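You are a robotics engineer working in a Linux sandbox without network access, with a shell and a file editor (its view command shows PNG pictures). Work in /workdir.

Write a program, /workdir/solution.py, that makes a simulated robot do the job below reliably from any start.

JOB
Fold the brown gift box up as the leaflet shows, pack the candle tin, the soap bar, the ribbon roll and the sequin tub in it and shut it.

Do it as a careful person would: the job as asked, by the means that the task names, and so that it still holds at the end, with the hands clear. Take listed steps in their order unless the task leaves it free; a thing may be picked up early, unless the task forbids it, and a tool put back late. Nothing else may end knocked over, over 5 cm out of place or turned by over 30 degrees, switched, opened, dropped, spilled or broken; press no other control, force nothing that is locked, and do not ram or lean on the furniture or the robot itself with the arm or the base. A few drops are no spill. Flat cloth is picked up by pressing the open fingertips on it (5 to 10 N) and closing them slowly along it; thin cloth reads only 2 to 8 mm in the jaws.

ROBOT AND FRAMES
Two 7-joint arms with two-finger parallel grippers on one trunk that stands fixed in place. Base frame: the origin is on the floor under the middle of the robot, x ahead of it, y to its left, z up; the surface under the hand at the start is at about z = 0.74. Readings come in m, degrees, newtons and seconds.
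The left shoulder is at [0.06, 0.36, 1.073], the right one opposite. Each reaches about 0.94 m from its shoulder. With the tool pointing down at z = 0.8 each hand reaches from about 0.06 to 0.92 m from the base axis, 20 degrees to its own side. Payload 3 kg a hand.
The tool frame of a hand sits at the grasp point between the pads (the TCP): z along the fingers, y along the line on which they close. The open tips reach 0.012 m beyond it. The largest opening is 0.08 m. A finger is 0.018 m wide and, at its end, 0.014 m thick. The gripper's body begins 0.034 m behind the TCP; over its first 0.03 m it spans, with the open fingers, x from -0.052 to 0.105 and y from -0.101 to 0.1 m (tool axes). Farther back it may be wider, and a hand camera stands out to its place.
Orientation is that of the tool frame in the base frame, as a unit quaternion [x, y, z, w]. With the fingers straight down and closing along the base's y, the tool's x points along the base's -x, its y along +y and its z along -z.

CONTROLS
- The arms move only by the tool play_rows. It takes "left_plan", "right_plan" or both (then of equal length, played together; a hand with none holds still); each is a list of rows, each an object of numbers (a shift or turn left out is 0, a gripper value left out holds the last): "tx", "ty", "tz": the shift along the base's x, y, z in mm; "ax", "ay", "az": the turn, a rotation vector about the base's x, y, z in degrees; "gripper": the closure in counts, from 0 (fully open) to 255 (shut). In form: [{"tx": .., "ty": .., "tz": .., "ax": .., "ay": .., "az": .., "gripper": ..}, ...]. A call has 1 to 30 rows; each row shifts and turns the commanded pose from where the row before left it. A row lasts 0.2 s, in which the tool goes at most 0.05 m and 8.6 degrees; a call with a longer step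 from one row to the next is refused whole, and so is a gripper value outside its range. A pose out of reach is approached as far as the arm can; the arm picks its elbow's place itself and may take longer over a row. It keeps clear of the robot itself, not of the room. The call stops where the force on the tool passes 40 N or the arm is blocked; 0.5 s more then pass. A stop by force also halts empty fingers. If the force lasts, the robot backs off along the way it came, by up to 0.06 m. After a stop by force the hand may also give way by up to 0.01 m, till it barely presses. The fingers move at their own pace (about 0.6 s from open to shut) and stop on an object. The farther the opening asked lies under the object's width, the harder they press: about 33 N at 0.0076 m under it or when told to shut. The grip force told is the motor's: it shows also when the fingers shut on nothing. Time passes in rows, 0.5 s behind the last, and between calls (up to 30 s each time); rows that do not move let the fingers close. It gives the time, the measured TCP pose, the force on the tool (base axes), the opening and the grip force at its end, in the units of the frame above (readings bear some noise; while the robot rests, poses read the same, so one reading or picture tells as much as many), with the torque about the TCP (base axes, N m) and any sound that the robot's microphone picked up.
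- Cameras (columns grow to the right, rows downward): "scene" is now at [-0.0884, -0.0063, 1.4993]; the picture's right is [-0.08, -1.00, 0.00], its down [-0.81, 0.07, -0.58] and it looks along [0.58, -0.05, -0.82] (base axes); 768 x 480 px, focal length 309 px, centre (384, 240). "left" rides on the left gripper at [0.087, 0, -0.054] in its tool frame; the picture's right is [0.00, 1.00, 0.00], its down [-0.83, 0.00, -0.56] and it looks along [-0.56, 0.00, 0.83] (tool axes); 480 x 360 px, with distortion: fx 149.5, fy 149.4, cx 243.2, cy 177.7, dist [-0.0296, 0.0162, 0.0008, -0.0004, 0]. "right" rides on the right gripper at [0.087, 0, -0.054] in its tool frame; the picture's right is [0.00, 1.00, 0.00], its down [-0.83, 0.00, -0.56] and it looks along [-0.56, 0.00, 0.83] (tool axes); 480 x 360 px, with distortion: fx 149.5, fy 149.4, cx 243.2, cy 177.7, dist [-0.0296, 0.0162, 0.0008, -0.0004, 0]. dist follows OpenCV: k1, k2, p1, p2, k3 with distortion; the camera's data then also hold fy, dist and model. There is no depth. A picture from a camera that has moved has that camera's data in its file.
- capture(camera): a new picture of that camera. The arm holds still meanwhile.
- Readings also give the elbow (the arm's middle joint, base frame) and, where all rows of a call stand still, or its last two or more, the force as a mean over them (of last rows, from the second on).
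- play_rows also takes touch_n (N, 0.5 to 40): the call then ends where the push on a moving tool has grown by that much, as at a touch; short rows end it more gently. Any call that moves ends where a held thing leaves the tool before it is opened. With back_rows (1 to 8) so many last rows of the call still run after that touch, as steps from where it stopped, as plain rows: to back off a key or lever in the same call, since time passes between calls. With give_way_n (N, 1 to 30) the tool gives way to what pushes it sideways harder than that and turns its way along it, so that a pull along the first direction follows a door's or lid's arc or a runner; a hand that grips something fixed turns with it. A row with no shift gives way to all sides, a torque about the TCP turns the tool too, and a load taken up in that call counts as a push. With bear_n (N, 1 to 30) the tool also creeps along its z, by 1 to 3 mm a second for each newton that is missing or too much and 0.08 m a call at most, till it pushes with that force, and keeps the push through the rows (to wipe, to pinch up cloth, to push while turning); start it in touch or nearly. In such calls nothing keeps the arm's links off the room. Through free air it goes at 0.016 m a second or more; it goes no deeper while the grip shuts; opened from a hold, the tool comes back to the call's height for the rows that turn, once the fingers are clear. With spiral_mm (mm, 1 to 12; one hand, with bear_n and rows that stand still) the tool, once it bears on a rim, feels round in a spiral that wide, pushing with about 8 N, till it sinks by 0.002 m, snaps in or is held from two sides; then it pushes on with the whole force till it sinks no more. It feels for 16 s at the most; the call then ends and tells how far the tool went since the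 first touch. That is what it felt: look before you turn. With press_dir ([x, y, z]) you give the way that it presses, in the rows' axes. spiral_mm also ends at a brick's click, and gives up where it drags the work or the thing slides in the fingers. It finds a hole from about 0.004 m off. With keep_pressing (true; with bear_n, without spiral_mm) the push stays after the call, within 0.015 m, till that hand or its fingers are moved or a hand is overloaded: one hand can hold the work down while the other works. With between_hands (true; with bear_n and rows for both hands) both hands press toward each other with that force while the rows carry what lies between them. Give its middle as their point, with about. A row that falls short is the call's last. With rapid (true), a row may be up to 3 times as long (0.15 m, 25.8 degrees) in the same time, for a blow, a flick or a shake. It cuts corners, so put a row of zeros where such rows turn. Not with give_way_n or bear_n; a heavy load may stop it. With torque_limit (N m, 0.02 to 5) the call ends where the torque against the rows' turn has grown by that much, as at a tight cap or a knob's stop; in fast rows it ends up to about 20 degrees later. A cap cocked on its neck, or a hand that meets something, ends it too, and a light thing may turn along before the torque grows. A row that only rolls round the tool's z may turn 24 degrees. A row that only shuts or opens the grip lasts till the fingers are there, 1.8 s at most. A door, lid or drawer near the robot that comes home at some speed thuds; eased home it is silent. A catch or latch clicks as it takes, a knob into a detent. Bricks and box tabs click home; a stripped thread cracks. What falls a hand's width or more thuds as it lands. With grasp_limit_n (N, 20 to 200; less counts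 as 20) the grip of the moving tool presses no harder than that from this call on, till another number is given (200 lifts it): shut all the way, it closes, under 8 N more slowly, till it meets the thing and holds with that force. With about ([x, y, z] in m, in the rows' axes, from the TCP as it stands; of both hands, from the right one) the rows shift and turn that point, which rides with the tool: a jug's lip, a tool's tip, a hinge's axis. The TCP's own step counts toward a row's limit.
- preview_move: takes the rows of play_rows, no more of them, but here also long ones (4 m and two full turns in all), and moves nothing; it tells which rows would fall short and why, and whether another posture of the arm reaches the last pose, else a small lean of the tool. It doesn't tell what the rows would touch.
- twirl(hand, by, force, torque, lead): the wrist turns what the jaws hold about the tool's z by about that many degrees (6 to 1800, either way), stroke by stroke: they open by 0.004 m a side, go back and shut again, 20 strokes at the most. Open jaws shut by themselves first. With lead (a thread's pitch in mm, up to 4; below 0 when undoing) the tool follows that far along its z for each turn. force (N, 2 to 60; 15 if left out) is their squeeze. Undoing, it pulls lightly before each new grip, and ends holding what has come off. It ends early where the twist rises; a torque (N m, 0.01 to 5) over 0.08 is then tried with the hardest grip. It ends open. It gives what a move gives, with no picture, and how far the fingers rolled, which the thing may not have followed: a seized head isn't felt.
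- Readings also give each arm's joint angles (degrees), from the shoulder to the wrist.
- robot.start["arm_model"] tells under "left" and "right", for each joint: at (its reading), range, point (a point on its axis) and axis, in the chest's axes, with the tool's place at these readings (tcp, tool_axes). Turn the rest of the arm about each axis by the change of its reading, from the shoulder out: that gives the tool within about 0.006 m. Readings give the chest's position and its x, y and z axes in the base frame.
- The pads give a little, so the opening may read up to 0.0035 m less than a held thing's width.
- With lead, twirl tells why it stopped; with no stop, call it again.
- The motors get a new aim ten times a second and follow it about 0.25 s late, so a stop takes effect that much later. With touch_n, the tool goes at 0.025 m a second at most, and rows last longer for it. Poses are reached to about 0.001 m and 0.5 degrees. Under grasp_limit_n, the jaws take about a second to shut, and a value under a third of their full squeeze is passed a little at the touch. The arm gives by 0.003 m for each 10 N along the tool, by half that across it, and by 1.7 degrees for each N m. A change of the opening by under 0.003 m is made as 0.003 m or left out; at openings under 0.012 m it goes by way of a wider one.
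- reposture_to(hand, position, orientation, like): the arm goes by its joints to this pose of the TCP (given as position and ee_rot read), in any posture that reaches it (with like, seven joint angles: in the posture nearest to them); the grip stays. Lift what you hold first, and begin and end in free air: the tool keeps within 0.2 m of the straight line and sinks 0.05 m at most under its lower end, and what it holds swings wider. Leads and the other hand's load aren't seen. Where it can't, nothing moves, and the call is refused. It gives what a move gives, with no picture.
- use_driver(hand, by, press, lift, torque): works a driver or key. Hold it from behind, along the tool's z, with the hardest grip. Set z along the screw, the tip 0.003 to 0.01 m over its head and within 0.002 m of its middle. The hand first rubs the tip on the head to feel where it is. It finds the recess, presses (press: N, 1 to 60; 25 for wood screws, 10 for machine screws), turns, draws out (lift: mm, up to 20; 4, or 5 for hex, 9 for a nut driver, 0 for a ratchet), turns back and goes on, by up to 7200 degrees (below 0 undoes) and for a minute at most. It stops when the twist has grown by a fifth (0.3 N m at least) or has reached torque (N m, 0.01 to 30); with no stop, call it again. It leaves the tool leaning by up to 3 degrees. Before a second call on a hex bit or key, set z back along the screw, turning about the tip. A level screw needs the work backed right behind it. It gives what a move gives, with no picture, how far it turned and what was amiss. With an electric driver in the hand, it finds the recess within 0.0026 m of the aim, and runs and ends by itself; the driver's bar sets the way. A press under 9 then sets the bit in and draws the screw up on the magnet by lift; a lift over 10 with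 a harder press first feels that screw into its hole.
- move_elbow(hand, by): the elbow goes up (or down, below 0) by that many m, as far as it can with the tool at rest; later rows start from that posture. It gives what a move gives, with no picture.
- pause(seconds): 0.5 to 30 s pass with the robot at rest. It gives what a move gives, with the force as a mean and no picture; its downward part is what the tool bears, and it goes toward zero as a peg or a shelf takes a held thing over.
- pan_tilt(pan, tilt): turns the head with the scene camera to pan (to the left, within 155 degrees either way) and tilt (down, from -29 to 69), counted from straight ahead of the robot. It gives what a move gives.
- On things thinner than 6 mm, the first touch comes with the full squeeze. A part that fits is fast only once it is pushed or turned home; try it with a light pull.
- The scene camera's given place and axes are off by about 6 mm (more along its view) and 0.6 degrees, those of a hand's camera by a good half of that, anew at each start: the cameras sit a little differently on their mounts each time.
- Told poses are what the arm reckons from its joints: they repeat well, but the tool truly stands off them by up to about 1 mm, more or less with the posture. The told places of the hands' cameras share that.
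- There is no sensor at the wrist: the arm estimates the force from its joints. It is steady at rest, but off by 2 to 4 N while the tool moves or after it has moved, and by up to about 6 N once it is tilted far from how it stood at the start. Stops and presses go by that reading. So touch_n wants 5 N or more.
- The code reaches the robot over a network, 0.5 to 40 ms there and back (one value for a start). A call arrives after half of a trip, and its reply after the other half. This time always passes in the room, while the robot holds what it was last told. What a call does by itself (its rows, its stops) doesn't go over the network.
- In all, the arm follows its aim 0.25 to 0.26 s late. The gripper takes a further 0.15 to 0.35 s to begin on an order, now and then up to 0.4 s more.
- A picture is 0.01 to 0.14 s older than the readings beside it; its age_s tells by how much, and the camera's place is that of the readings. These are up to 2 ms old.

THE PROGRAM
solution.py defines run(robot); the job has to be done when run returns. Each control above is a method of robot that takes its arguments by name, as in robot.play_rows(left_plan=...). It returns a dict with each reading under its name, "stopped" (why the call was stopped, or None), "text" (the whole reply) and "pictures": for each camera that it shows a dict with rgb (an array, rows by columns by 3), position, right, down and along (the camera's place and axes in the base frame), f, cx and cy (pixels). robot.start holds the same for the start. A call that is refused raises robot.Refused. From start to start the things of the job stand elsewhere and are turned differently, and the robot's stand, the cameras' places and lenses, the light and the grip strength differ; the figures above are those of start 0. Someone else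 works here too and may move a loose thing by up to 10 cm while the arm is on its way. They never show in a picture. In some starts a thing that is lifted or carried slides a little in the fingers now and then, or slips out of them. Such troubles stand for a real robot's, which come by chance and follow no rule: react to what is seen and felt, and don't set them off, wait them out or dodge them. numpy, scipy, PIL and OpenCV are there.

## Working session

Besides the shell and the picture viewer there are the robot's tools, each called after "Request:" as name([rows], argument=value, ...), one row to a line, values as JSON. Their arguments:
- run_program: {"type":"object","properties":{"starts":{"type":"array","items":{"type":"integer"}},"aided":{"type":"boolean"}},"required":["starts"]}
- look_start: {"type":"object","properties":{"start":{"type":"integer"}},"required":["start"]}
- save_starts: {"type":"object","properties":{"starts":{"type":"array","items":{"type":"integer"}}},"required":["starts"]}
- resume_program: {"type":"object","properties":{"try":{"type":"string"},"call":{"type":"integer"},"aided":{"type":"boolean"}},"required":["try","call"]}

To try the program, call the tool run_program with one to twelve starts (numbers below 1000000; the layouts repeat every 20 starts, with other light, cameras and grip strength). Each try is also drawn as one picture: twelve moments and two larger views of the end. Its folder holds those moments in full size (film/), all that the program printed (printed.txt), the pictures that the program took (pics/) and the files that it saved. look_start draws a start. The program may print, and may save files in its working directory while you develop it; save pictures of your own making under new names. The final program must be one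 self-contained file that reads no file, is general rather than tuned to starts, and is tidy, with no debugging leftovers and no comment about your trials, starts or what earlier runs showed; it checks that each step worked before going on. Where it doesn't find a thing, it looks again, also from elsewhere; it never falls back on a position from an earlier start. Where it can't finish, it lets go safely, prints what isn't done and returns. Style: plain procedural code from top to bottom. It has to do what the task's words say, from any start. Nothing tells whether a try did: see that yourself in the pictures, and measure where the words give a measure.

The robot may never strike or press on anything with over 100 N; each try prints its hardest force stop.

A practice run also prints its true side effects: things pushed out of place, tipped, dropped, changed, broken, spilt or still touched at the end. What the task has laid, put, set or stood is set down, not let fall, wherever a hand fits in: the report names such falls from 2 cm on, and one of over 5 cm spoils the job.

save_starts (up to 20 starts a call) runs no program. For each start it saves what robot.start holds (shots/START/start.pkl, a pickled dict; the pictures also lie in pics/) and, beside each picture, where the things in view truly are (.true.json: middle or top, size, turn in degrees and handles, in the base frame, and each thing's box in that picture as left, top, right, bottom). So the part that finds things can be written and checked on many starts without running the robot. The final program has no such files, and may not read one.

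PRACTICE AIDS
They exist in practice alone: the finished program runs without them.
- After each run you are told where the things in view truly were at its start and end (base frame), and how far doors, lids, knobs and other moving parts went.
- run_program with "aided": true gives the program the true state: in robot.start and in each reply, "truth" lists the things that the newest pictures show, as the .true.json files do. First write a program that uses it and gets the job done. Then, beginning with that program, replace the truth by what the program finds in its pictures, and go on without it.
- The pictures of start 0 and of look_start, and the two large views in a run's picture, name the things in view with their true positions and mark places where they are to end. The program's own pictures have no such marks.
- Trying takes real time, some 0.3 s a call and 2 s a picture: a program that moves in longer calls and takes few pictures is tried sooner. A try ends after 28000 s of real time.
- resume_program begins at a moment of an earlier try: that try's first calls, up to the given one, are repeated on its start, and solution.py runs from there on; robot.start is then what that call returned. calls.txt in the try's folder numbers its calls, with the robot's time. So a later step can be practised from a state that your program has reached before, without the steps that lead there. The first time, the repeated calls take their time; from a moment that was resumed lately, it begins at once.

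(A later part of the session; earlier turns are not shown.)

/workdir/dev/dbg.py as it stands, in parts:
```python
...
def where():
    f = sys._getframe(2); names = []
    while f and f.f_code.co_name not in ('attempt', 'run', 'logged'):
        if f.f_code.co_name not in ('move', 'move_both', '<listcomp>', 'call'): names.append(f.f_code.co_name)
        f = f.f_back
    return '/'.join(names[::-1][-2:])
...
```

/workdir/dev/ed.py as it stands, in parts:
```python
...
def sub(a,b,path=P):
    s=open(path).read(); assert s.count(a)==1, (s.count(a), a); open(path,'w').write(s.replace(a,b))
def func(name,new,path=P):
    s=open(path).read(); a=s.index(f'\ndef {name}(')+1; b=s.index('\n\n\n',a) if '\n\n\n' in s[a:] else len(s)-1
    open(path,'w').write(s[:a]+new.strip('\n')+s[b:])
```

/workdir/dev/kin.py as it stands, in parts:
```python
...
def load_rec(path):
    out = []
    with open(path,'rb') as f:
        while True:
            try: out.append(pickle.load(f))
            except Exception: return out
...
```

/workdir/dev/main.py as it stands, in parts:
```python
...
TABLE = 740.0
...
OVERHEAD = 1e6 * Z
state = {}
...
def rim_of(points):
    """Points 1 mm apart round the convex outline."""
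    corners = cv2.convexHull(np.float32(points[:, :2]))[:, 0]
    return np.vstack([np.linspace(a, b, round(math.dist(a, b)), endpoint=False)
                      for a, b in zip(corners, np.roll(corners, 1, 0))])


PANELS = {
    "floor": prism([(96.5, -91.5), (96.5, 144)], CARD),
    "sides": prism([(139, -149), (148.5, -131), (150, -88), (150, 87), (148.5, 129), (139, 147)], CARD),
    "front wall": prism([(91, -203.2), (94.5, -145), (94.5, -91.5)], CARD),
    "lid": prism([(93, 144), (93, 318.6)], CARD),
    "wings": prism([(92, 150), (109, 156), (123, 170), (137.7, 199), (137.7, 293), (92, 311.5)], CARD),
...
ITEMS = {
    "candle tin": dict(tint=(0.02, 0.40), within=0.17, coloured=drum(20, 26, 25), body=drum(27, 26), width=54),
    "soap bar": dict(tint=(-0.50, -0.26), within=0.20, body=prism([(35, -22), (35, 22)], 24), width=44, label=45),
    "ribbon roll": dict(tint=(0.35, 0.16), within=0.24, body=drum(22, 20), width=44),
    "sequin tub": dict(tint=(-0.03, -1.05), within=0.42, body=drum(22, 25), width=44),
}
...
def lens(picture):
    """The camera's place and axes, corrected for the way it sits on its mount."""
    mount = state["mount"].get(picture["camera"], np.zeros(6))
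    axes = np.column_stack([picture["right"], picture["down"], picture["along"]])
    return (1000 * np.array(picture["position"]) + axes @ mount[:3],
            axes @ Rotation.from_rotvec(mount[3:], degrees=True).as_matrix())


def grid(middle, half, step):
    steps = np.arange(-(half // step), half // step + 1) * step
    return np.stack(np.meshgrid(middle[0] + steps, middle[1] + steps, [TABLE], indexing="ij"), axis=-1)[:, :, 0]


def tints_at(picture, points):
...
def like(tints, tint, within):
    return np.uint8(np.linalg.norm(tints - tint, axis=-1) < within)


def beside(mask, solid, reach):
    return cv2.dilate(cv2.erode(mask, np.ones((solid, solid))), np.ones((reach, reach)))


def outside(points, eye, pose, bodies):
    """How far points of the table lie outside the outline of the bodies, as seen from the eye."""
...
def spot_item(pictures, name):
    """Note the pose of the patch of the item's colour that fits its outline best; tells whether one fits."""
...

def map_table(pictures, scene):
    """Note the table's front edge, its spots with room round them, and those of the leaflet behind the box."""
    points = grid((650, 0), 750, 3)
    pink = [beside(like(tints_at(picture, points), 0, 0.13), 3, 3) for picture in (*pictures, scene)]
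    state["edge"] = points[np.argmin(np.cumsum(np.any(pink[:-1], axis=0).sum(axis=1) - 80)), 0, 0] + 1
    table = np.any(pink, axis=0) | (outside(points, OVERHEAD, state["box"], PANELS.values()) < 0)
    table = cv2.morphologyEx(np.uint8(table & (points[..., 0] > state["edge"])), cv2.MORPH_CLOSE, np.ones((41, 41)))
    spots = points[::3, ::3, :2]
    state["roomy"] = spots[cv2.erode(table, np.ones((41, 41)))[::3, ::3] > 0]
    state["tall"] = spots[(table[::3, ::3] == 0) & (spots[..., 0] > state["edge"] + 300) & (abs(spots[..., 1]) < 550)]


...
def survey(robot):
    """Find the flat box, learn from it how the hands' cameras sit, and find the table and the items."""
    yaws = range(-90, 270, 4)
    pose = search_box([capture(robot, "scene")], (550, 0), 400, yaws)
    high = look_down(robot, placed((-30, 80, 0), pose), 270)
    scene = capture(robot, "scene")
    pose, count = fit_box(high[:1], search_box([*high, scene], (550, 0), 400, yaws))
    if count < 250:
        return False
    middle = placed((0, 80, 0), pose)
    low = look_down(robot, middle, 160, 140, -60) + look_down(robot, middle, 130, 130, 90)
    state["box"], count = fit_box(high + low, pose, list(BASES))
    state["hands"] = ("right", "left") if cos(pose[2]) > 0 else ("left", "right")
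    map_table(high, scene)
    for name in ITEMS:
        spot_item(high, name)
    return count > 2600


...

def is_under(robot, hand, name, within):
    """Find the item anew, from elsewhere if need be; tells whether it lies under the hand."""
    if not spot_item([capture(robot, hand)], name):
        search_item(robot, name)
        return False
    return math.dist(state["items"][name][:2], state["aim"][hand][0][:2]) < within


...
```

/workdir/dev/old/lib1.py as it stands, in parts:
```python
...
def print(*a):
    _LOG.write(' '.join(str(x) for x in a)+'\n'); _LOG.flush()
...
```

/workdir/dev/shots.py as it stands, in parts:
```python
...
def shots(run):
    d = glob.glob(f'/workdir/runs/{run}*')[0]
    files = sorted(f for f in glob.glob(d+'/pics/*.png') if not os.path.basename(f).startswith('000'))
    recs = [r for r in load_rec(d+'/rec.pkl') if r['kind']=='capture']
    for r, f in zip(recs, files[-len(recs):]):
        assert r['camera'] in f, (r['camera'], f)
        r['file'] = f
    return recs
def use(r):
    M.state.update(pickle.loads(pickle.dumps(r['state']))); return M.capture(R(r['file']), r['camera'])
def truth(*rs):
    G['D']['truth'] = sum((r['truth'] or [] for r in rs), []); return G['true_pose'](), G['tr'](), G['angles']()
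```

```bash
cd /workdir && cat dev/dbg.py dev/brief.sh dev/part.sh dev/shots.py dev/ed.py; ls dev
```

```text
import pickle, sys, base64, copy, zlib
np.set_printoptions(suppress=True, precision=1, linewidth=200)
_LOG = open('log.txt', 'w'); _REC = open('rec.pkl', 'wb')
def log(*a):
    _LOG.write(' '.join(str(x) for x in a)+'\n'); _LOG.flush()
SHORT = {'left side':'Ls','right side':'Rs','left front ear':'Lfe','right front ear':'Rfe','left back ear':'Lbe','right back ear':'Rbe','front wall':'fw','wall top':'top','inner wall':'in','back wall':'bw','lid':'lid','lid flap':'flap','left lid wing':'Lw','right lid wing':'Rw'}
D = dict(truth=[], n=0, last={}, fails=0, maxfails=1, until=99, first=0)
def tr():
    return {t['name'].replace('brown gift box', '').strip(): t for t in D['truth']}
def true_pose():
    T = tr()
    M = {'front wall': (0,-91.8), 'back wall': (0,91.4), 'left side': (-96.5,0), 'right side': (96.5,0)}
    flat = lambda *n: all(k in T and abs(T[k]['now'])<3 for k in n)
    if flat('front wall'): M['wall top'] = (0,-144.9)
    if flat('back wall'): M['lid'] = (0,144.4)
    if flat('back wall','lid'): M['lid flap'] = (0,317.2); M['left lid wing'] = (-92,231); M['right lid wing'] = (92,231)
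    A = [M[k] for k in M if k in T]; B = [T[k]['pivot'][:2] for k in M if k in T]
    if '' in T: A.append((0,0)); B.append(T['']['centre'][:2])
    if len(A) < 2: return None
    A = np.array(A)@[1,1j]; B = np.array(B)@[1,1j]*1000
    w = np.sum((B-B.mean())*np.conj(A-A.mean())); w /= abs(w)
    o = B.mean()-w*A.mean()
    return np.array([o.real, o.imag, (np.degrees(np.angle(w))+90)%360-90])
def angles():
    return {SHORT[k]: t['now'] for k, t in tr().items() if 'now' in t}
def fmt(v): return '[' + ' '.join(f'{x:.1f}' for x in v) + ']'
def watch(r, plans):
    W = dict(c=(999,'',''), j=(999,''), e=0, s=(0,''))
    q = {h: np.radians(r[h+'_joint angles']) for h in BASES}
    P = {h: list(fk(h, q[h])) for h in plans}
    for i in range(max(map(len, plans.values()))):
        for h, rows in plans.items():
            P[h][0] = P[h][0] + [rows[i][k] for k in ('tx','ty','tz')]
            P[h][1] = Rotation.from_rotvec([rows[i][k] for k in ('ax','ay','az')], degrees=True).as_matrix() @ P[h][1]
            old = q[h]; q[h], e = ik(h, q[h], *P[h]); W['e'] = max(W['e'], e); W['s'] = max(W['s'], (np.degrees(abs(q[h]-old)).max(), h[0]))
            m = np.degrees(np.minimum(q[h]-LIM[:,0], LIM[:,1]-q[h]))
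            if m.min() < W['j'][0]: W['j'] = (m.min(), h[0]+str(m.argmin()+1))
        W['c'] = min(W['c'], clearance(q['left'], q['right']))
    return (' CLR %.0f %s %s' % W['c'] if W['c'][0] < 25 else '') + (' LIM %.0f %s' % W['j'] if W['j'][0] < 8 else '') + (' IKERR %.0f' % W['e'] if W['e'] > 2 else '') + (' SWING %.0f %s' % W['s'] if W['s'][0] > 20 else '')
def where():
    f = sys._getframe(2); names = []
    while f and f.f_code.co_name not in ('attempt', 'run', 'logged'):
        if f.f_code.co_name not in ('move', 'move_both', '<listcomp>', 'call'): names.append(f.f_code.co_name)
        f = f.f_back
    return '/'.join(names[::-1][-2:])
class Proxy:
    def __init__(s, robot): s.robot = robot; s.Refused = robot.Refused; s.start = robot.start
    def __getattr__(s, name):
        def call(**k):
            plans = {h: k[h+'_plan'] for h in BASES if h+'_plan' in k}
            w = watch(state['reading'], plans) if plans else ''
            try: r = getattr(s.robot, name)(**k)
            except s.Refused as e:
                log('  !! REFUSED', name, e); raise
            D['n'] += 1
            if 'truth' in r: D['truth'] = (D['truth'] if name == 'capture' and D.get('prev') == 'capture' else []) + r['truth']
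            D['prev'] = name
            if name == 'capture':
                pickle.dump(dict(n=D['n'], kind='capture', camera=k['camera'], truth=r.get('truth'), where=where(), state={a: b for a, b in state.items() if a in ('pink','mount','box','edge','bodies','items')}), _REC); _REC.flush()
                return r
            line = f"{D['n']} {where()} t={r['time']:.0f}"
            o, F = frame_of(state.get('box', (0,0,0)))
            for h in plans:
                line += f" {h[0]} {fmt(F.T@(1000*np.array(r[h+'_position'])-o))} F{fmt(F.T@r[h+'_force'])} w={r[h+'_gripper_width']*1000:.1f}"
            for h in BASES.keys()-plans:
                if np.linalg.norm(np.array(r[h+'_force'])-D['last'].get(h, 0)) > 5: line += f" (hold F{fmt(F.T@r[h+'_force'])})"; D['last'][h] = np.array(r[h+'_force'])
            for h in plans: D['last'][h] = np.array(r[h+'_force'])
            if 'hand' in k: line += f" {k['hand']} {fmt(state['reading'][k['hand']+'_joint angles'])} -> {fmt(r[k['hand']+'_joint angles'])} {fmt(1000*np.array(r[k['hand']+'_position'])-state['aim'][k['hand']][0])}"
            for a, v in sorted(angles().items()):
                if abs(v-D['last'].get(a, 0)) > 1.4: line += f' {a}={v:.0f}'; D['last'][a] = v
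            tp = true_pose()
            if tp is not None and 'box' in state and np.any(abs(tp-D['last'].get('pose', 0)) > (2,2,1)):
                line += f" box{fmt(tp-state['box'])}"; D['last']['pose'] = tp
            if tr().get('', {}).get('tilt', 0) > 1: line += f" tilt={tr()['']['tilt']}"
            for n in ITEMS:
                if n in tr():
                    c = np.array(tr()[n]['centre'])*1000
                    if np.linalg.norm(c-D['last'].get(n, c)) > 2: line += f" {n[:4]}{fmt(F.T@(c-o))}/{tr()[n]['tilt']}"
                    D['last'][n] = c
            log(line + w + ' | ' + ' '.join(h[0]+str(np.rint(r[h+'_joint angles']).astype(int).tolist()).replace(',','') for h in plans))
            extra = [l for l in r['text'].split('\n') if not l.startswith(('time','left_','right_','chest','head','left joints','right joints','taken','stops so far'))]
            if extra: log('  !!', extra)
            return r
        return call
_track, _spot, _attempt, _run = track_box, spot_item, attempt, run
def track_box(robot, hands):
    d = _track(robot, hands); tp = true_pose()
    log(f"  track{len(hands)} moved {off_by(TRAY, d):.1f} pose {fmt(d)}" + (f" err {fmt(d-tp)}" if tp is not None else ''), *[f'{a}={v:.0f}' for a, v in sorted(angles().items()) if abs(v) > 2.5 and abs(v-90) > 1.5])
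    return d
def spot_item(pictures, name):
    ok = _spot(pictures, name); s = f'  spot {name} {ok}'
    if ok: s += f" {fmt(state['items'][name])}"
    if ok and name in tr():
        e = state['items'][name] - [*np.array(tr()[name]['centre'][:2])*1000, tr()[name]['yaw']]; e[2] = (e[2]+90)%180-90
        s += f" err {fmt(e[:2+(name=='soap bar')])}"
    log(s); return ok
_share = card_share
def card_share(picture, points):
    s = _share(picture, points); log(f'  card share {s:.2f}'); return s
class Enough(BaseException): pass
def attempt(robot, step, *details):
    k = [i for i, s in enumerate(STEPS) if (s[1].__name__, s[2:]) == (step.__name__, details)][0]
    if k < D['first']: return None
    if k == D['first'] and 'saved' in D:
        state.update(pickle.loads(zlib.decompress(base64.b64decode(D['saved']))))
    pickle.dump(dict(n=D['n'], kind='step', k=k, state=dict(state, reading={a: b for a, b in state['reading'].items() if a not in ('pictures',)})), _REC); _REC.flush()
    if k > D['until']: raise Enough
    def logged(robot, *details):
        if D['fails'] >= D['maxfails']: raise Enough
        log(f'== {k}', step.__name__, *details)
        try: ok = step(robot, *details) or D.get('dry')
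        except (Trouble, robot.Refused) as e:
            log('== TROUBLE', e); D['fails'] += 1; raise
        if not ok: log('== FAILED'); D['fails'] += 1
        return ok
    return _attempt(robot, logged, *details)
def run(robot):
    robot = Proxy(robot); D['truth'] = robot.start.get('truth', [])
    if 'saved' in D: robot.start = pickle.loads(zlib.decompress(base64.b64decode(D['saved'])))['reading']
    try: _run(robot)
    except Enough: pass
    if not D.get('dry'):
        for c in ('left', 'right', 'scene'): robot.capture(camera=c)
    log('== end', angles())
#!/bin/bash
# brief.sh [run]: what stands out in each try of a run
r=${1:-$(ls /workdir/runs | tail -1 | cut -d_ -f1)}
for d in /workdir/runs/${r}_start*; do python3 - $d <<'P'
import sys,re
d=sys.argv[1]; print('##',d.split('/')[-1]); step=''; shown=''; prev=''; shares=[]
def out(s):
    global shown
    if shown!=step: print(step); shown=step
    print('  ',re.sub(r'^(\d+) [a-z_]+/',r'\1 ',s.strip())[:200])
clr={}
for l in open(d+'/log.txt'):
    if re.match(r'== \d',l): step=l.strip()
    elif l.startswith('== end'): print(l.strip().replace("'",''), 'shares',*shares, 'CLR', {k:v for k,v in clr.items() if v[0]<6})
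    elif l.startswith('=='): out(l)
    elif '!!' in l and not re.search('as much as was asked|left the tool|heard: click, click\'',l): out(prev); out(l[:150]); l=''
    elif 'card share' in l: shares.append(l.split()[-1])
    elif l.startswith('  track'):
        m=re.search(r'moved ([\d.]+).*?(?:err \[(.*?)\])?( |$)',l); e=re.search(r'err \[(.*?)\]',l)
        e=[abs(float(v)) for v in e[1].split()] if e else [0,0,0]
        if (float(m[1])>7 and 'slide' not in step) or 'track2' in l and (max(e[:2])>2 or e[2]>0.7): out(l)
    elif 'spot' in l and 'False' in l: out(l)
    elif re.search(r'LIM [0-2] |IKERR',l): out(l)
    m=re.search(r'CLR (-?\d+) (\S+) (\S+)',l)
    if m: k=step.split()[1]; clr[k]=min(clr.get(k,(99,)),(int(m[1]),m[2],m[3]))
    if not l.startswith('=='): prev=l
P
done
#!/bin/bash
# part.sh RUN START STEP: one step's log
awk -v k=$3 '/^== [0-9]/{on=($2==k)} on' /workdir/runs/$1_start$2/log.txt | awk '/stand_by|\/rise|let_go/ && !/CLR|LIM|IKERR|box\[|[a-zA-Z][a-vx-z]=|[a-zA-Z]w=|\]\// {next} {print}' | sed -E 's/^([0-9]+) [a-z_]+\//\1 /; s/\(the readings are.*//; s/ t=[0-9]+//' | sed 's/ |.*//' | cut -c1-190
"""Load the captures of a run together with the program's state at the time."""
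import sys, os, json, glob, pickle, numpy as np
sys.path.insert(0,'/workdir/dev')
from PIL import Image
from kin import load_rec
import main as M
src = open('/workdir/dev/dbg.py').read()
G = dict(np=np, D={}); exec(src[src.index('SHORT ='):src.index('D = dict')]+src[src.index('def tr():'):src.index('def watch')], G)
np.set_printoptions(suppress=True, precision=1, linewidth=200)
class R:
    def __init__(s, f): s.f = f
    def capture(s, camera):
        p = json.load(open(s.f[:-4]+'.json')); p['rgb'] = np.array(Image.open(s.f).convert('RGB')); return {'pictures': {camera: p}}
def shots(run):
    d = glob.glob(f'/workdir/runs/{run}*')[0]
    files = sorted(f for f in glob.glob(d+'/pics/*.png') if not os.path.basename(f).startswith('000'))
    recs = [r for r in load_rec(d+'/rec.pkl') if r['kind']=='capture']
    for r, f in zip(recs, files[-len(recs):]):
        assert r['camera'] in f, (r['camera'], f)
        r['file'] = f
    return recs
def use(r):
    M.state.update(pickle.loads(pickle.dumps(r['state']))); return M.capture(R(r['file']), r['camera'])
def truth(*rs):
    G['D']['truth'] = sum((r['truth'] or [] for r in rs), []); return G['true_pose'](), G['tr'](), G['angles']()
import sys
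P='/workdir/dev/main.py'
def sub(a,b,path=P):
    s=open(path).read(); assert s.count(a)==1, (s.count(a), a); open(path,'w').write(s.replace(a,b))
def func(name,new,path=P):
    s=open(path).read(); a=s.index(f'\ndef {name}(')+1; b=s.index('\n\n\n',a) if '\n\n\n' in s[a:] else len(s)-1
    open(path,'w').write(s[:a]+new.strip('\n')+s[b:])
brief.sh
build.py
build.sh
dbg.py
dry.py
drys.sh
ed.py
kin.py
last.sh
layouts.pkl
layouts.py
main.py
old
part.sh
py
shots.py
vis.py
```

```bash
cd /workdir && dev/part.sh 076 3 11 | head -60; echo; dev/part.sh 076 6 3 | head -40
```

```text
== 11 fold_near_wing
  track2 moved 3.4 pose [432.5 -14.6 0.5] err [0.8 -1.0 0.2]
263 hold l [21.3 292.1 24.9] F[-0.5 0.1 2.3] w=79.6
264 hold l [21.1 292.2 17.4] F[3.2 -5.0 29.2] w=79.7
265 hold_box l [21.1 292.2 17.4] F[0.9 -4.7 26.8] w=79.7
  track1 moved 0.4 pose [432.1 -14.6 0.5] err [0.5 -1.1 0.2]
267 lift_edge r [-159.3 206.6 19.1] F[-1.0 -0.2 0.7] w=0.0
268 lift_edge r [-159.0 206.2 4.5] F[0.0 0.9 0.2] w=0.0
269 lift_edge r [-153.3 206.1 5.1] F[-11.7 -2.8 2.8] w=0.0
270 lift_edge r [-130.5 204.6 42.8] F[-0.8 -0.6 -0.6] w=0.0
271 crease r [-78.2 204.0 23.9] F[-0.9 -1.9 -0.5] w=0.0
272 crease r [-78.2 204.0 23.9] F[-1.0 -1.9 -0.5] w=0.0
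273 crease r [-116.0 203.7 79.6] F[0.2 -2.3 0.1] w=0.0
274 pinch r [-92.4 205.5 41.6] F[-0.0 -1.2 0.0] w=55.6
275 set_jaws r [-92.7 205.1 41.8] F[0.2 -0.4 -1.1] w=0.0
276 set_jaws r [-92.3 205.4 41.6] F[0.0 0.1 -0.5] w=40.0
  track2 moved 0.8 pose [432.1 -14.1 0.6] err [0.7 -0.9 0.3]
== FAILED
== 11 fold_near_wing
  track2 moved 0.2 pose [431.9 -14.2 0.6] err [0.6 -1.0 0.3]
296 hold l [21.3 292.7 25.2] F[0.8 0.1 0.5] w=79.6
297 hold l [21.4 292.6 17.3] F[3.1 -2.2 27.5] w=79.4
298 hold_box l [21.4 292.6 17.3] F[3.0 -2.1 27.9] w=79.4
  track1 moved 0.3 pose [432.1 -14.0 0.6] err [0.8 -1.0 0.2]
300 pinch r [-91.1 206.9 41.1] F[0.8 -1.5 0.4] w=56.0
301 set_jaws r [-91.8 206.4 41.5] F[-0.8 -2.6 0.4] w=0.0
302 set_jaws r [-91.8 206.5 41.0] F[-1.3 -2.6 0.2] w=40.0
304 lift_edge r [-158.2 207.0 19.2] F[0.4 -0.3 -0.8] w=0.0
305 lift_edge r [-157.9 206.9 4.0] F[-1.4 -0.9 -1.3] w=0.0
306 lift_edge r [-152.4 207.2 4.4] F[-13.1 -2.5 3.5] w=0.0
307 lift_edge r [-128.4 205.4 41.8] F[0.9 -1.4 -0.5] w=0.0
308 crease r [-76.6 205.0 23.8] F[-0.9 -1.5 0.0] w=0.0
309 crease r [-76.6 205.0 23.8] F[-0.8 -1.6 0.0] w=0.0
310 crease r [-115.4 204.6 79.5] F[1.2 -1.9 -0.3] w=0.0
311 pinch r [-91.0 206.6 41.4] F[-0.4 -1.3 -0.6] w=55.8
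312 set_jaws r [-91.6 206.5 41.3] F[0.6 -1.1 -1.1] w=0.0
313 set_jaws r [-91.9 206.3 41.5] F[0.7 -0.9 -0.9] w=40.0
316 stand_by l [21.3 369.3 161.6] F[-0.6 -0.9 0.4] w=79.6 box[-1.2 1.6 -0.3]
  track2 moved 1.3 pose [431.1 -13.5 0.7] err [0.4 -0.9 0.4]
== FAILED
== 11 fold_near_wing
  track2 moved 0.2 pose [431.2 -13.6 0.6] err [0.5 -1.0 0.4]
333 hold l [21.8 292.7 26.3] F[0.3 0.1 1.7] w=79.6
334 hold l [21.4 293.2 17.7] F[3.8 -2.9 24.7] w=79.4
335 hold_box l [21.4 293.2 17.7] F[3.2 -3.3 28.1] w=79.4
  track1 moved 0.6 pose [431.3 -13.2 0.8] err [0.8 -0.7 0.3]
337 pinch r [-91.4 205.9 41.4] F[-0.1 -1.9 0.2] w=56.0
338 set_jaws r [-91.7 206.0 41.0] F[-0.4 -1.1 -0.5] w=0.0
339 set_jaws r [-91.9 205.8 41.2] F[-0.4 -1.2 -0.5] w=40.0
341 lift_edge r [-158.9 206.3 19.6] F[1.4 -0.5 -1.4] w=0.0
342 lift_edge r [-158.4 206.3 3.9] F[1.1 -1.1 -1.8] w=0.0
343 lift_edge r [-151.3 206.7 4.3] F[-5.9 -2.3 2.1] w=0.0
344 lift_edge r [-128.3 205.3 41.7] F[0.4 -0.3 0.5] w=0.0
345 crease r [-76.2 204.5 24.3] F[0.8 -0.3 0.0] w=0.0
346 crease r [-76.2 204.5 24.3] F[0.7 -0.3 -0.1] w=0.0
347 crease r [-115.3 204.3 79.3] F[-0.5 -1.8 -1.6] w=0.0
348 pinch r [-92.3 206.1 41.9] F[0.6 -1.7 1.0] w=55.8
349 set_jaws r [-91.8 205.1 41.6] F[0.4 -1.4 0.9] w=0.0
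350 set_jaws r [-92.0 205.5 41.5] F[0.1 -1.0 0.2] w=40.0
  track2 moved 1.0 pose [431.1 -12.9 0.8] err [0.9 -0.8 0.2]

== 3 put_aside ribbon roll
41 grip l [95.0 452.6 86.7] F[-0.8 0.2 0.0] w=80.1 LIM 5 l4
  spot ribbon roll True [313.1 396.7 96.7] err [1.1 -0.3]
43 grip l [96.3 452.0 44.4] F[1.1 0.3 0.4] w=61.9 LIM 5 l4
  spot ribbon roll True [313.4 395.2 97.3] err [1.4 -1.8]
45 grip l [95.7 449.8 23.6] F[-0.7 -0.3 1.0] w=61.9 LIM 5 l4
  !! ["stopped in row 4 (left hand): the force on the tool changed by as much as was asked; the commanded pose now lies on the row's line, as far along as the tool got"]
46 set_jaws l [96.4 449.5 25.8] F[0.1 0.5 7.7] w=79.8 LIM 5 l4
47 rise l [95.3 450.5 130.0] F[-0.1 0.7 -0.6] w=80.1 LIM 5 l4
== FAILED
48 set_jaws l [95.5 450.4 130.0] F[-0.4 0.2 -0.8] w=80.1 LIM 5 l4
49 rise l [95.5 450.4 130.1] F[-0.8 0.3 -0.6] w=80.1 LIM 5 l4
== 3 put_aside ribbon roll
52 grip l [97.0 449.7 86.9] F[-0.5 0.4 0.1] w=80.1 LIM 5 l4
  spot ribbon roll True [312.7 396.2 93.0] err [0.7 -0.8]
54 grip l [97.3 451.1 43.6] F[-0.2 -0.6 -0.4] w=61.9 LIM 5 l4
  spot ribbon roll True [313.4 396.4 96.3] err [1.4 -0.6]
56 grip l [98.1 450.5 23.6] F[-0.9 -0.1 2.7] w=61.9 LIM 5 l4
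  !! ["stopped in row 4 (left hand): the force on the tool changed by as much as was asked; the commanded pose now lies on the row's line, as far along as the tool got"]
57 set_jaws l [98.5 450.6 25.1] F[-1.6 -0.6 7.1] w=79.6 LIM 5 l4
58 rise l [98.1 451.6 129.3] F[-0.1 1.7 -0.7] w=80.1 LIM 5 l4
== FAILED
61 set_jaws l [98.2 451.6 129.7] F[-0.2 1.0 -0.3] w=80.1 LIM 5 l4
62 rise l [97.6 450.7 130.4] F[-0.2 1.5 0.9] w=80.1 LIM 5 l4
== 3 put_aside ribbon roll
63 grip l [97.2 450.5 87.5] F[-0.0 -0.2 0.2] w=80.1 LIM 5 l4
  spot ribbon roll True [312.8 396.1 95.5] err [0.8 -0.9]
65 grip l [96.5 451.2 44.4] F[-0.2 0.9 0.7] w=61.9 LIM 5 l4
  spot ribbon roll True [312.9 394.9 96.0] err [0.9 -2.1]
67 grip l [97.0 449.1 23.8] F[0.6 0.7 1.3] w=61.9 LIM 5 l4
  !! ["stopped in row 4 (left hand): the force on the tool changed by as much as was asked; the commanded pose now lies on the row's line, as far along as the tool got"]
68 set_jaws l [96.1 449.5 25.5] F[-2.3 0.8 8.5] w=79.6 LIM 5 l4
69 rise l [96.0 450.2 129.0] F[-0.2 0.7 -0.7] w=80.1 LIM 4 l4
== FAILED
72 set_jaws l [95.8 450.1 129.9] F[-0.4 0.3 -0.8] w=80.1 LIM 5 l4
73 rise l [96.1 450.0 130.7] F[-0.5 -0.4 0.2] w=80.1 LIM 5 l4
== 3 put_aside ribbon roll
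74 grip l [96.7 449.9 87.7] F[-0.6 0.3 -0.2] w=80.1 LIM 5 l4
  spot ribbon roll True [313.1 396.2 95.3] err [1.1 -0.8]
76 grip l [97.4 450.8 45.2] F[-0.6 0.2 1.2] w=61.9 LIM 5 l4
```

```bash
cd /workdir && dev/part.sh 076 3 11 | tail -36 | grep -v hold; for s in 2 17 14; do dev/part.sh 076 $s 11 | grep lift_edge; done; for s in 4 7; do dev/part.sh 075 $s 11 | grep lift_edge; done
```

```text
  track1 moved 0.4 pose [431.1 -12.9 0.9] err [1.0 -1.0 0.3]
374 pinch r [-91.2 206.1 41.3] F[0.6 -0.8 -0.1] w=56.0
375 set_jaws r [-91.1 205.7 41.1] F[0.2 -1.7 -0.5] w=0.0
376 set_jaws r [-91.3 206.4 41.3] F[-0.0 -1.2 -0.7] w=40.0
378 lift_edge r [-158.1 206.2 19.4] F[1.9 -1.4 -0.3] w=0.0
379 lift_edge r [-158.6 205.7 4.7] F[-0.4 -1.6 0.8] w=0.0
380 lift_edge r [-150.7 206.2 4.1] F[-6.1 -1.1 -0.4] w=0.0
381 lift_edge r [-127.3 205.4 42.6] F[1.3 -2.8 0.0] w=0.0 Lw=9 box[3.6 1.8 0.4]
382 crease r [-75.6 205.1 24.5] F[-0.3 -0.5 0.1] w=0.0
383 crease r [-75.6 205.1 24.5] F[-0.4 -0.4 0.1] w=0.0
385 pinch r [-92.0 206.7 41.7] F[-0.1 -2.1 0.3] w=55.5
386 set_jaws r [-92.1 205.7 40.9] F[0.6 -1.0 0.8] w=0.0
387 set_jaws r [-91.5 205.8 41.1] F[0.8 -0.8 0.5] w=40.0
  track2 moved 4.1 pose [433.8 -12.3 1.3] err [0.6 -1.2 0.2] Lw=9
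== FAILED
== 11 fold_near_wing
  track2 moved 0.5 pose [434.0 -11.9 1.4] err [0.8 -0.8 0.2] Lw=9
  track1 moved 0.4 pose [433.7 -12.1 1.4] err [0.7 -1.7 0.3] Lw=9
411 pinch r [-92.6 206.2 41.8] F[1.1 -3.5 2.0] w=56.0
412 set_jaws r [-92.4 205.0 41.1] F[0.5 -3.0 0.2] w=0.0
413 set_jaws r [-92.5 205.3 40.4] F[0.5 -2.8 -0.6] w=40.0
415 lift_edge r [-159.0 206.8 19.3] F[1.1 -1.4 0.0] w=0.0
416 lift_edge r [-159.2 206.0 4.7] F[0.0 -2.3 0.4] w=0.0
417 lift_edge r [-151.4 205.5 5.0] F[-7.9 -4.0 2.2] w=0.0
418 lift_edge r [-131.6 205.6 44.1] F[-7.5 -4.4 2.4] w=0.0 Lw=54
419 crease r [-75.5 205.6 27.0] F[1.5 -1.4 6.5] w=0.0 Lw=157
420 crease r [-75.6 205.6 26.9] F[1.3 -1.2 6.1] w=0.0
421 crease r [-116.3 204.6 79.2] F[1.0 -1.0 -0.7] w=0.0 Lw=93
422 pinch r [-92.8 206.5 41.4] F[0.3 -2.2 1.6] w=56.3
423 set_jaws r [-91.3 205.7 41.4] F[1.2 -2.9 2.1] w=2.9 Lw=90
424 set_jaws r [-92.7 206.4 41.7] F[-0.8 -1.6 1.9] w=39.9
  track2 moved 0.7 pose [433.5 -11.5 1.4] err [0.8 -1.0 -0.1]
291 lift_edge l [-158.2 205.5 19.7] F[-0.7 -1.1 -0.4] w=0.0
292 lift_edge l [-158.8 205.2 4.8] F[-0.7 -1.3 -1.1] w=0.0
293 lift_edge l [-150.7 205.2 5.3] F[-7.3 -2.5 1.2] w=0.0
294 lift_edge l [-129.3 204.8 43.3] F[-6.2 -1.0 0.8] w=0.0 Rw=60
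284 lift_edge r [-158.3 206.7 19.5] F[-0.1 -1.8 1.0] w=0.0
285 lift_edge r [-158.6 206.6 5.2] F[-0.2 -1.3 1.5] w=0.0
286 lift_edge r [-149.0 206.7 5.5] F[-2.9 -0.3 1.4] w=0.0
287 lift_edge r [-148.8 206.7 5.6] F[-6.3 -1.4 2.1] w=0.0
288 lift_edge r [-128.0 206.1 43.3] F[-5.7 -4.3 3.5] w=0.0 Lw=60
278 lift_edge r [-158.2 205.9 18.6] F[0.7 -0.1 -1.8] w=0.0
279 lift_edge r [-158.5 206.2 3.1] F[1.5 0.9 0.1] w=0.0
280 lift_edge r [-150.0 206.5 2.9] F[-8.1 -2.6 4.1] w=0.0
281 lift_edge r [-128.4 206.3 40.3] F[-3.8 0.8 -2.3] w=0.0 Lw=60
316 lift_edge r [-159.4 206.0 19.3] F[-0.3 -0.2 0.5] w=0.0
317 lift_edge r [-158.9 205.4 4.9] F[-0.7 -1.0 0.7] w=0.0
318 lift_edge r [-148.7 206.2 5.4] F[-4.0 -2.5 3.1] w=0.0
319 lift_edge r [-148.5 206.1 5.5] F[-7.5 -0.6 1.4] w=0.0
320 lift_edge r [-127.7 205.2 42.7] F[-5.7 -2.8 0.1] w=0.0 Lw=58 CLR 24 8.25 8.19
351 lift_edge r [-159.5 205.6 18.9] F[0.4 -0.4 -1.5] w=0.0
352 lift_edge r [-159.3 205.3 5.1] F[2.6 0.0 0.2] w=0.0
353 lift_edge r [-149.8 206.0 4.8] F[-6.3 -2.3 -1.5] w=0.0
354 lift_edge r [-149.7 206.0 4.8] F[-7.7 -1.0 -0.6] w=0.0
355 lift_edge r [-128.6 205.4 41.4] F[-5.1 0.2 -2.9] w=0.0 Lw=58
```

```bash
cd /workdir && for r in 076_start3 076_start2 076_start14 076_start17 075_start4 075_start7; do echo $r; awk '/^== [0-9]/{k=$2} /track2/{p[k]=$5" "$6" "$7} END{for(i=5;i<16;i++) printf "%s:%s ", i, p[i]; print ""}' runs/$r/log.txt; done; dev/py - <<'E'
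from kin import load_rec
import pickle
for r in '076_start3 076_start2 076_start14 076_start17 075_start4 075_start7'.split():
    print(r,[x['state']['edge'] for x in load_rec(f'/workdir/runs/{r}/rec.pkl') if x['kind']=='step'][1])
E
grep -E "box\[" runs/076_start3/log.txt | sed 's/ |.*//' | cut -c1-170 | sed -n 3,24p
```

```text
076_start3
5:[438.0 -11.3 0.9] 6:[434.5 -11.2 0.1] 7:[435.0 -11.5 0.4] 8:[435.0 -11.3 0.3] 9:[433.9 -11.0 0.3] 10:[433.7 -11.8 0.3] 11:[433.5 -11.5 1.4] 12:[433.6 -13.0 2.2] 13:[431.5 -15.6 1.6] 14:[431.6 -16.2 1.5] 15: 
076_start2
5:[450.5 12.9 179.2] 6:[448.1 13.1 179.9] 7:[447.2 12.7 179.6] 8:[447.3 13.1 179.6] 9:[447.0 12.8 179.5] 10:[445.7 12.8 179.6] 11:[444.8 12.9 179.6] 12:[445.2 14.3 178.8] 13:[442.4 16.0 179.4] 14:[442.6 16.2 179.3] 15:[440.9 17.0 178.9] 
076_start14
5:[595.2 -50.1 0.6] 6:[591.4 -50.7 -0.4] 7:[590.9 -50.7 -0.2] 8:[590.9 -50.2 -0.2] 9:[590.2 -50.3 -0.3] 10:[591.0 -51.5 -0.4] 11:[588.9 -52.0 -0.4] 12:[589.6 -53.1 0.6] 13:[587.6 -55.3 0.4] 14:[587.6 -55.2 0.3] 15:[587.0 -57.1 0.1] 
076_start17
5:[358.4 0.4 -0.1] 6:[355.4 0.6 -1.1] 7:[356.2 1.1 -0.7] 8:[355.8 1.3 -0.7] 9:[354.3 2.0 -0.6] 10:[354.2 2.7 -0.6] 11:[353.3 2.3 -0.6] 12:[353.7 0.8 0.4] 13:[350.2 -2.2 -0.5] 14:[350.3 -2.2 -0.4] 15:[348.8 -3.7 0.3] 
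075_start4
5:[369.9 -0.2 -0.1] 6:[367.6 0.6 -0.8] 7:[368.1 0.3 -0.4] 8:[367.4 -0.9 -1.0] 9:[366.7 -0.7 -0.9] 10:[365.9 -1.1 -1.1] 11:[365.5 -1.5 -0.9] 12:[365.2 -3.0 -0.3] 13:[363.5 -5.1 -0.7] 14:[363.5 -5.5 -0.8] 15:[363.0 -6.2 -0.5] 
075_start7
5:[638.1 -61.1 -0.8] 6:[635.9 -63.0 -1.3] 7:[635.0 -61.7 -0.9] 8:[698.6 -49.1 13.3] 9:[697.9 -48.8 13.4] 10:[696.3 -48.6 13.1] 11:[695.3 -47.9 13.4] 12:[695.9 -48.3 14.4] 13:[693.6 -50.9 14.2] 14:[693.6 -50.7 14.2] 15:[693.6 -50.5 14.2] 
076_start3 321.0
076_start2 336.0
076_start14 486.0
076_start17 237.0
075_start4 249.0
075_start7 537.0
50 slide_box t=78 l [5.2 347.9 15.1] F[0.5 -4.9 9.7] w=0.0 r [-39.2 80.4 15.7] F[1.3 -5.5 8.5] w=0.0 box[-84.8 85.1 -6.4]
62 slide_box t=103 l [47.9 256.6 15.1] F[0.1 -2.8 8.6] w=0.0 r [32.0 -11.9 15.6] F[5.9 -3.3 5.7] w=0.0 box[-13.6 8.2 -2.5]
84 crease/lift_edge t=136 r [160.2 -71.2 13.5] F[10.6 -1.0 0.6] w=0.0 box[-1.5 0.6 -0.5]
91 crease/lift_edge t=144 r [155.0 -70.5 14.4] F[13.1 -0.8 0.5] w=0.0 box[-4.1 0.2 -1.3]
123 crease/lift_edge t=205 r [-134.6 -72.2 48.8] F[-4.9 -4.8 -1.3] w=0.0 Ls=60 box[1.3 0.4 0.5]
189 hold_box/hold t=365 l [-57.4 104.6 14.8] F[-1.6 -1.6 24.3] w=80.0 box[-0.1 0.7 -0.0]
247 pinch/set_jaws t=477 l [-58.7 87.6 48.6] F[-0.2 -1.3 1.0] w=2.3 (hold F[1.4 -0.8 1.4]) box[-0.9 -0.5 -0.2]
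316 crease/stand_by t=604 l [21.3 369.3 161.6] F[-0.6 -0.9 0.4] w=79.6 box[-1.2 1.6 -0.3]
381 crease/lift_edge t=706 r [-127.3 205.4 42.6] F[1.3 -2.8 0.0] w=0.0 Lw=9 box[3.6 1.8 0.4]
454 crease/lift_edge t=827 l [141.9 281.1 15.0] F[9.4 0.2 3.4] w=0.0 Rw=9 box[-0.3 1.7 1.0] CLR 7 5.7 6.4
484 crease/lift_edge t=884 l [65.5 375.0 12.6] F[0.3 14.0 3.3] w=0.0 box[-1.1 0.7 -0.2]
506 raise_back_wall/stand_by t=926 l [22.4 370.4 162.8] F[-1.0 -1.3 1.4] w=79.6 box[-0.8 1.3 -0.1]
550 raise_back_wall t=1032 l [91.9 240.8 111.4] F[0.2 -4.4 2.3] w=2.9 lid=8 box[-0.2 3.9 -0.0]
```

```bash
cd /workdir && cat > /tmp/edge.py <<'E'
from shots import *
import cv2
ims=[]
for run in '076_start3 075_start4 076_start6'.split():
    R_=shots(run)
    st=[r for r in R_ if 'box' in r['state'] and r['state']['mount']][0]['state']
    high=[]
    for r in R_[1:3]:
        r=dict(r,state=st); high.append(use(r))
    pts=M.grid((650,0),750,3)
    pink=[M.beside(M.like(M.tints_at(p,pts),0,0.13),3,3) for p in high]
    rgb=[M.tints_at(dict(p,tint=np.float32(p['rgb'])),pts) for p in high]
    im=np.where((pts[...,1]>st['box'][1])[...,None],rgb[0],rgb[1]); im=np.uint8(np.nan_to_num(im))
    m=np.dstack([pink[0]*255,pink[1]*255,0*pink[0]])
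    i=np.argmin(abs(pts[:,0,0]-st['edge'])); m[i]=(0,0,255)
    ims.append(np.hstack([im[::-1,::-1][130:430],m[::-1,::-1][130:430]]))
    print(run,[r['camera'] for r in R_[:8]],st['edge'])
Image.fromarray(np.vstack(ims)).save('/tmp/e.png')
E
dev/py /tmp/edge.py
```

```text
076_start3 ['scene', 'left', 'right', 'scene', 'left', 'right', 'left', 'right'] 321.0
075_start4 ['scene', 'left', 'right', 'scene', 'left', 'right', 'left', 'right'] 249.0
076_start6 ['scene', 'left', 'right', 'scene', 'left', 'right', 'left', 'right'] 234.0
```

View /tmp/e.png

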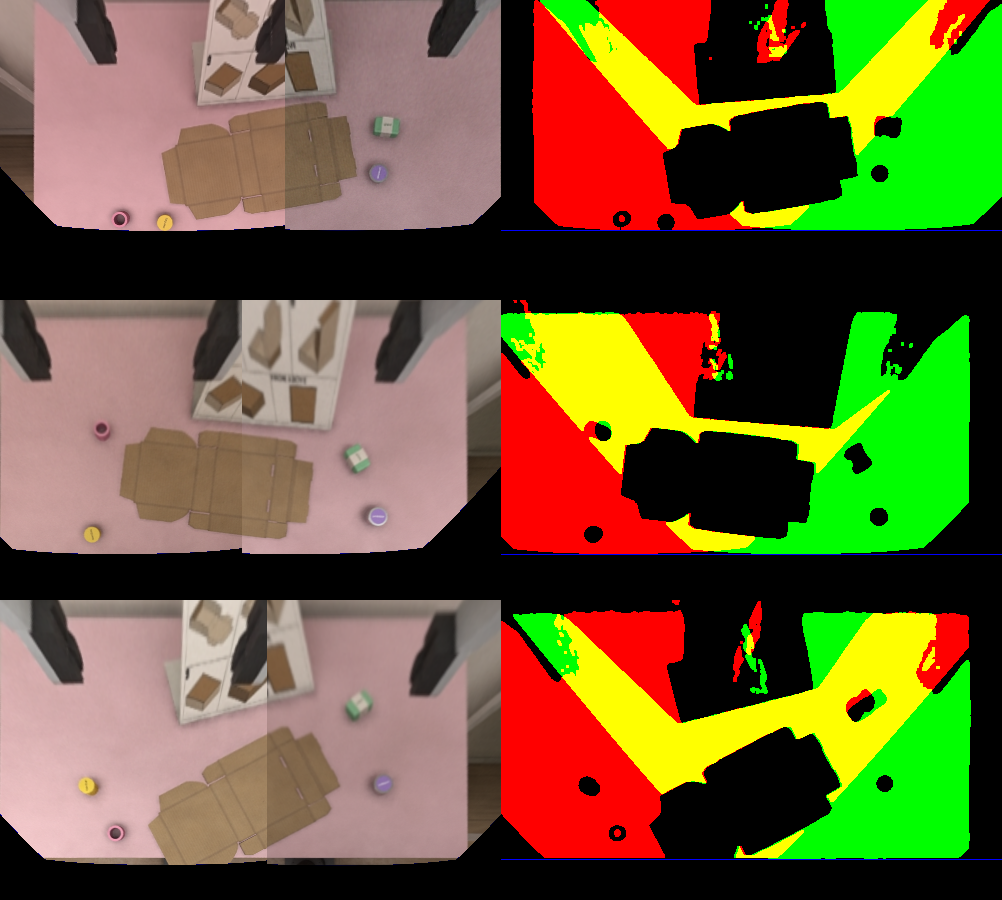

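```bash
cd /workdir && dev/py - <<'E'
from ed import *
func('map_table','''
def map_table(high, low, scene):
    """Note the table's front edge, its spots with room round them, and those of the leaflet behind the box."""
    def pink(pictures):
        return np.any([beside(like(tints_at(picture, points), 0, 0.13), 3, 3) for picture in pictures], axis=0)

    points = grid((650, 0), 750, 3)
    state["edge"] = points[np.argmin(np.cumsum(pink(high + low).sum(axis=1) - 80)), 0, 0] + 1
    table = pink([*high, scene]) | (outside(points, OVERHEAD, state["box"], PANELS.values()) < 0)
    table = cv2.morphologyEx(np.uint8(table & (points[..., 0] > state["edge"])), cv2.MORPH_CLOSE, np.ones((41, 41)))
    spots = points[::3, ::3, :2]
    state["roomy"] = spots[cv2.erode(table, np.ones((41, 41)))[::3, ::3] > 0]
    state["tall"] = spots[(table[::3, ::3] == 0) & (spots[..., 0] > state["edge"] + 300) & (abs(spots[..., 1]) < 550)]
''')
sub("map_table(high, scene)\n","map_table(high, low, scene)\n")
E
cat > /tmp/edge.py <<'E'
from shots import *
import cv2
for run in '076_start3 075_start4 076_start6 076_start2 076_start14 076_start17 075_start7'.split():
    R_=shots(run)
    st=[r for r in R_ if 'box' in r['state'] and r['state']['mount']][0]['state']
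    P=[use(dict(r,state=st)) for r in R_[:8]]
    M.map_table(P[1:3],P[4:8],P[3]); print(run, st['edge'], M.state['edge'])
ims=[]
def show(r,st=None):
    p=use(dict(r,state=st) if st else r); T=truth(r)[1]
    if 'soap bar' not in T: return
    c=np.array(T['soap bar']['centre'])*1000
    pts=M.grid(c,90,1); rgb=np.uint8(np.nan_to_num(M.tints_at(dict(p,tint=np.float32(p['rgb'])),pts)))
    it=M.ITEMS['soap bar']; t=M.tints_at(p,pts)
    m=M.beside(M.like(t,it['tint'],it['within']),3,3)
    g=t[t[...,0]<-0.33]
    print(r['n'],r['camera'],r['where'],M.spot_item([p],'soap bar'),np.round(np.percentile(g,[10,50,90],axis=0).T,2).tolist() if len(g) else None, M.state['pink'][r['camera']].round(2).tolist())
    ims.append(np.vstack([rgb,np.dstack([m*255]*3)]))
R_=shots('076_start6'); st=[r for r in R_ if 'box' in r['state'] and r['state']['mount']][0]['state']
for r in R_[:18]:
    if r['camera']=='right' and r['n']>2 and len(ims)<4 and not 4<=R_.index(r)<8: show(r,st)
for r in [r for r in shots('076_start14') if 'is_under' in r['where']][-3:]: show(r)
Image.fromarray(np.hstack(ims)).save('/tmp/e.png')
E
dev/py /tmp/edge.py
```

```text
076_start3 321.0 -99.0
075_start4 249.0 -99.0
076_start6 234.0 -99.0
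076_start2 336.0 -99.0
076_start14 486.0 -99.0
076_start17 237.0 -99.0
075_start7 537.0 -99.0
4 right look_down/capture False [[-0.49, -0.42, -0.35], [-0.26, -0.23, -0.19]] [0.22, -0.01]
14 right look_down/capture False [[-0.49, -0.41, -0.35], [-0.26, -0.23, -0.19]] [0.22, -0.01]
17 right look_down/capture False [[-0.49, -0.43, -0.35], [-0.26, -0.23, -0.2]] [0.22, -0.01]
20 right look_down/capture False [[-0.49, -0.42, -0.35], [-0.27, -0.24, -0.19]] [0.22, -0.01]
624 right is_under/capture False [[-0.53, -0.51, -0.4], [-0.29, -0.27, -0.24]] [0.2, 0.04]
629 right is_under/capture False [[-0.53, -0.51, -0.41], [-0.3, -0.27, -0.24]] [0.2, 0.04]
634 right is_under/capture False [[-0.53, -0.51, -0.42], [-0.3, -0.27, -0.24]] [0.2, 0.04]
```

View /tmp/e.png

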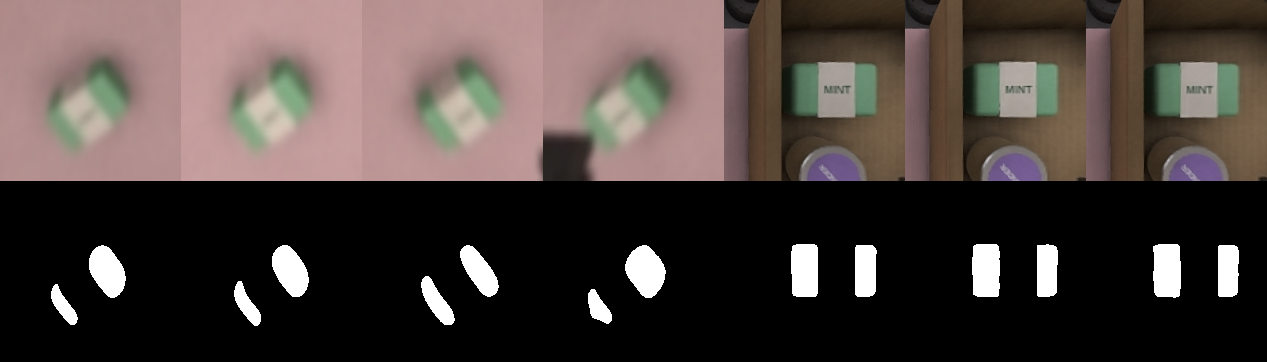

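```bash
cd /workdir && cat > /tmp/edge.py <<'E'
from shots import *
import cv2
from main import *
def dbg_spot(picture,name):
    item = ITEMS[name]; body = item.get("coloured", item["body"])
    eye = lens(picture)[0]
    points = grid(eye, 1.6 * (eye[2] - TABLE), 1)
    mask = beside(like(tints_at(picture, points), item["tint"], item["within"]), 3, 3)
    count, patches = cv2.connectedComponents(cv2.dilate(mask, np.ones([item.get("label", 9)] * 2)))
    for patch in range(1, count):
        inside = points[(patches == patch) & (mask > 0)]
        if len(inside)>100:
            rim = rim_of(inside)
            middle, (length, width), yaw = cv2.minAreaRect(np.float32(rim))
            guess = [*middle, yaw + 90 * (width > length), 0]
            fit = least_squares(lambda v: outside(rim, eye, v, [body]) - v[3], guess, max_nfev=20)
            print('   ',len(inside),np.array(guess),round(length),round(width),fit.x,round(fit.fun.std(),1),fit.nfev)
R_=shots('076_start6'); st=[r for r in R_ if 'box' in r['state'] and r['state']['mount']][0]['state']
for r in R_:
    if r['n'] in (4,14,17,20): print(r['n'],truth(r)[1]['soap bar']['centre'],truth(r)[1]['soap bar']['yaw']); dbg_spot(use(dict(r,state=st)),'soap bar')
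for r in [r for r in shots('076_start14') if 'is_under' in r['where']][-2:]: print(r['n'],truth(r)[1]['soap bar']['centre'],truth(r)[1]['soap bar']['yaw']); dbg_spot(use(r),'soap bar')
R_=shots('076_start3'); st=[r for r in R_ if 'box' in r['state'] and r['state']['mount']][0]['state']
pts=M.grid((650,0),750,3); ims=[]
for r in R_[4:8]:
    p=use(dict(r,state=st)); im=np.uint8(np.nan_to_num(tints_at(dict(p,tint=np.float32(p['rgb'])),pts)))
    im[beside(like(tints_at(p,pts),0,0.13),3,3)>0,2]=255
    ims.append(im[::-2,::-2])
Image.fromarray(np.hstack(ims)).save('/tmp/e.png')
E
dev/py /tmp/edge.py
```

```text
4 [0.68, -0.324, 0.752] -53.0
    1829 [ 695.6 -324.5  132.1    0. ] 50 80 [ 679.2 -323.   127.4   -8.1] 1.1 8
14 [0.68, -0.324, 0.752] -53.0
    1889 [ 694.4 -323.7  128.7    0. ] 51 79 [ 678.9 -322.7  127.9   -7.7] 1.2 6
17 [0.68, -0.324, 0.752] -53.0
    18808 [ 640.4 -973.8  180.     0. ] 42 469 [  338.8 -1614.5    89.3   610. ] 20.1 11
    1880 [ 694.5 -317.6  126.9    0. ] 56 73 [ 679.3 -322.2  129.7   -6.9] 2.0 7
20 [0.68, -0.324, 0.752] -53.0
    1989 [ 697.3 -330.4  133.     0. ] 47 90 [ 679.5 -323.7  126.8   -7.7] 1.5 7
629 [0.551, -0.084, 0.755] 90.0
    2476 [549.8 -64.4  90.    0. ] 84 52 [550.5 -79.7  89.6  -3. ] 2.9 6
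634 [0.551, -0.084, 0.755] 90.0
    2446 [550.5 -64.4  90.    0. ] 85 53 [550.4 -79.7  89.8  -2.7] 2.9 6
```

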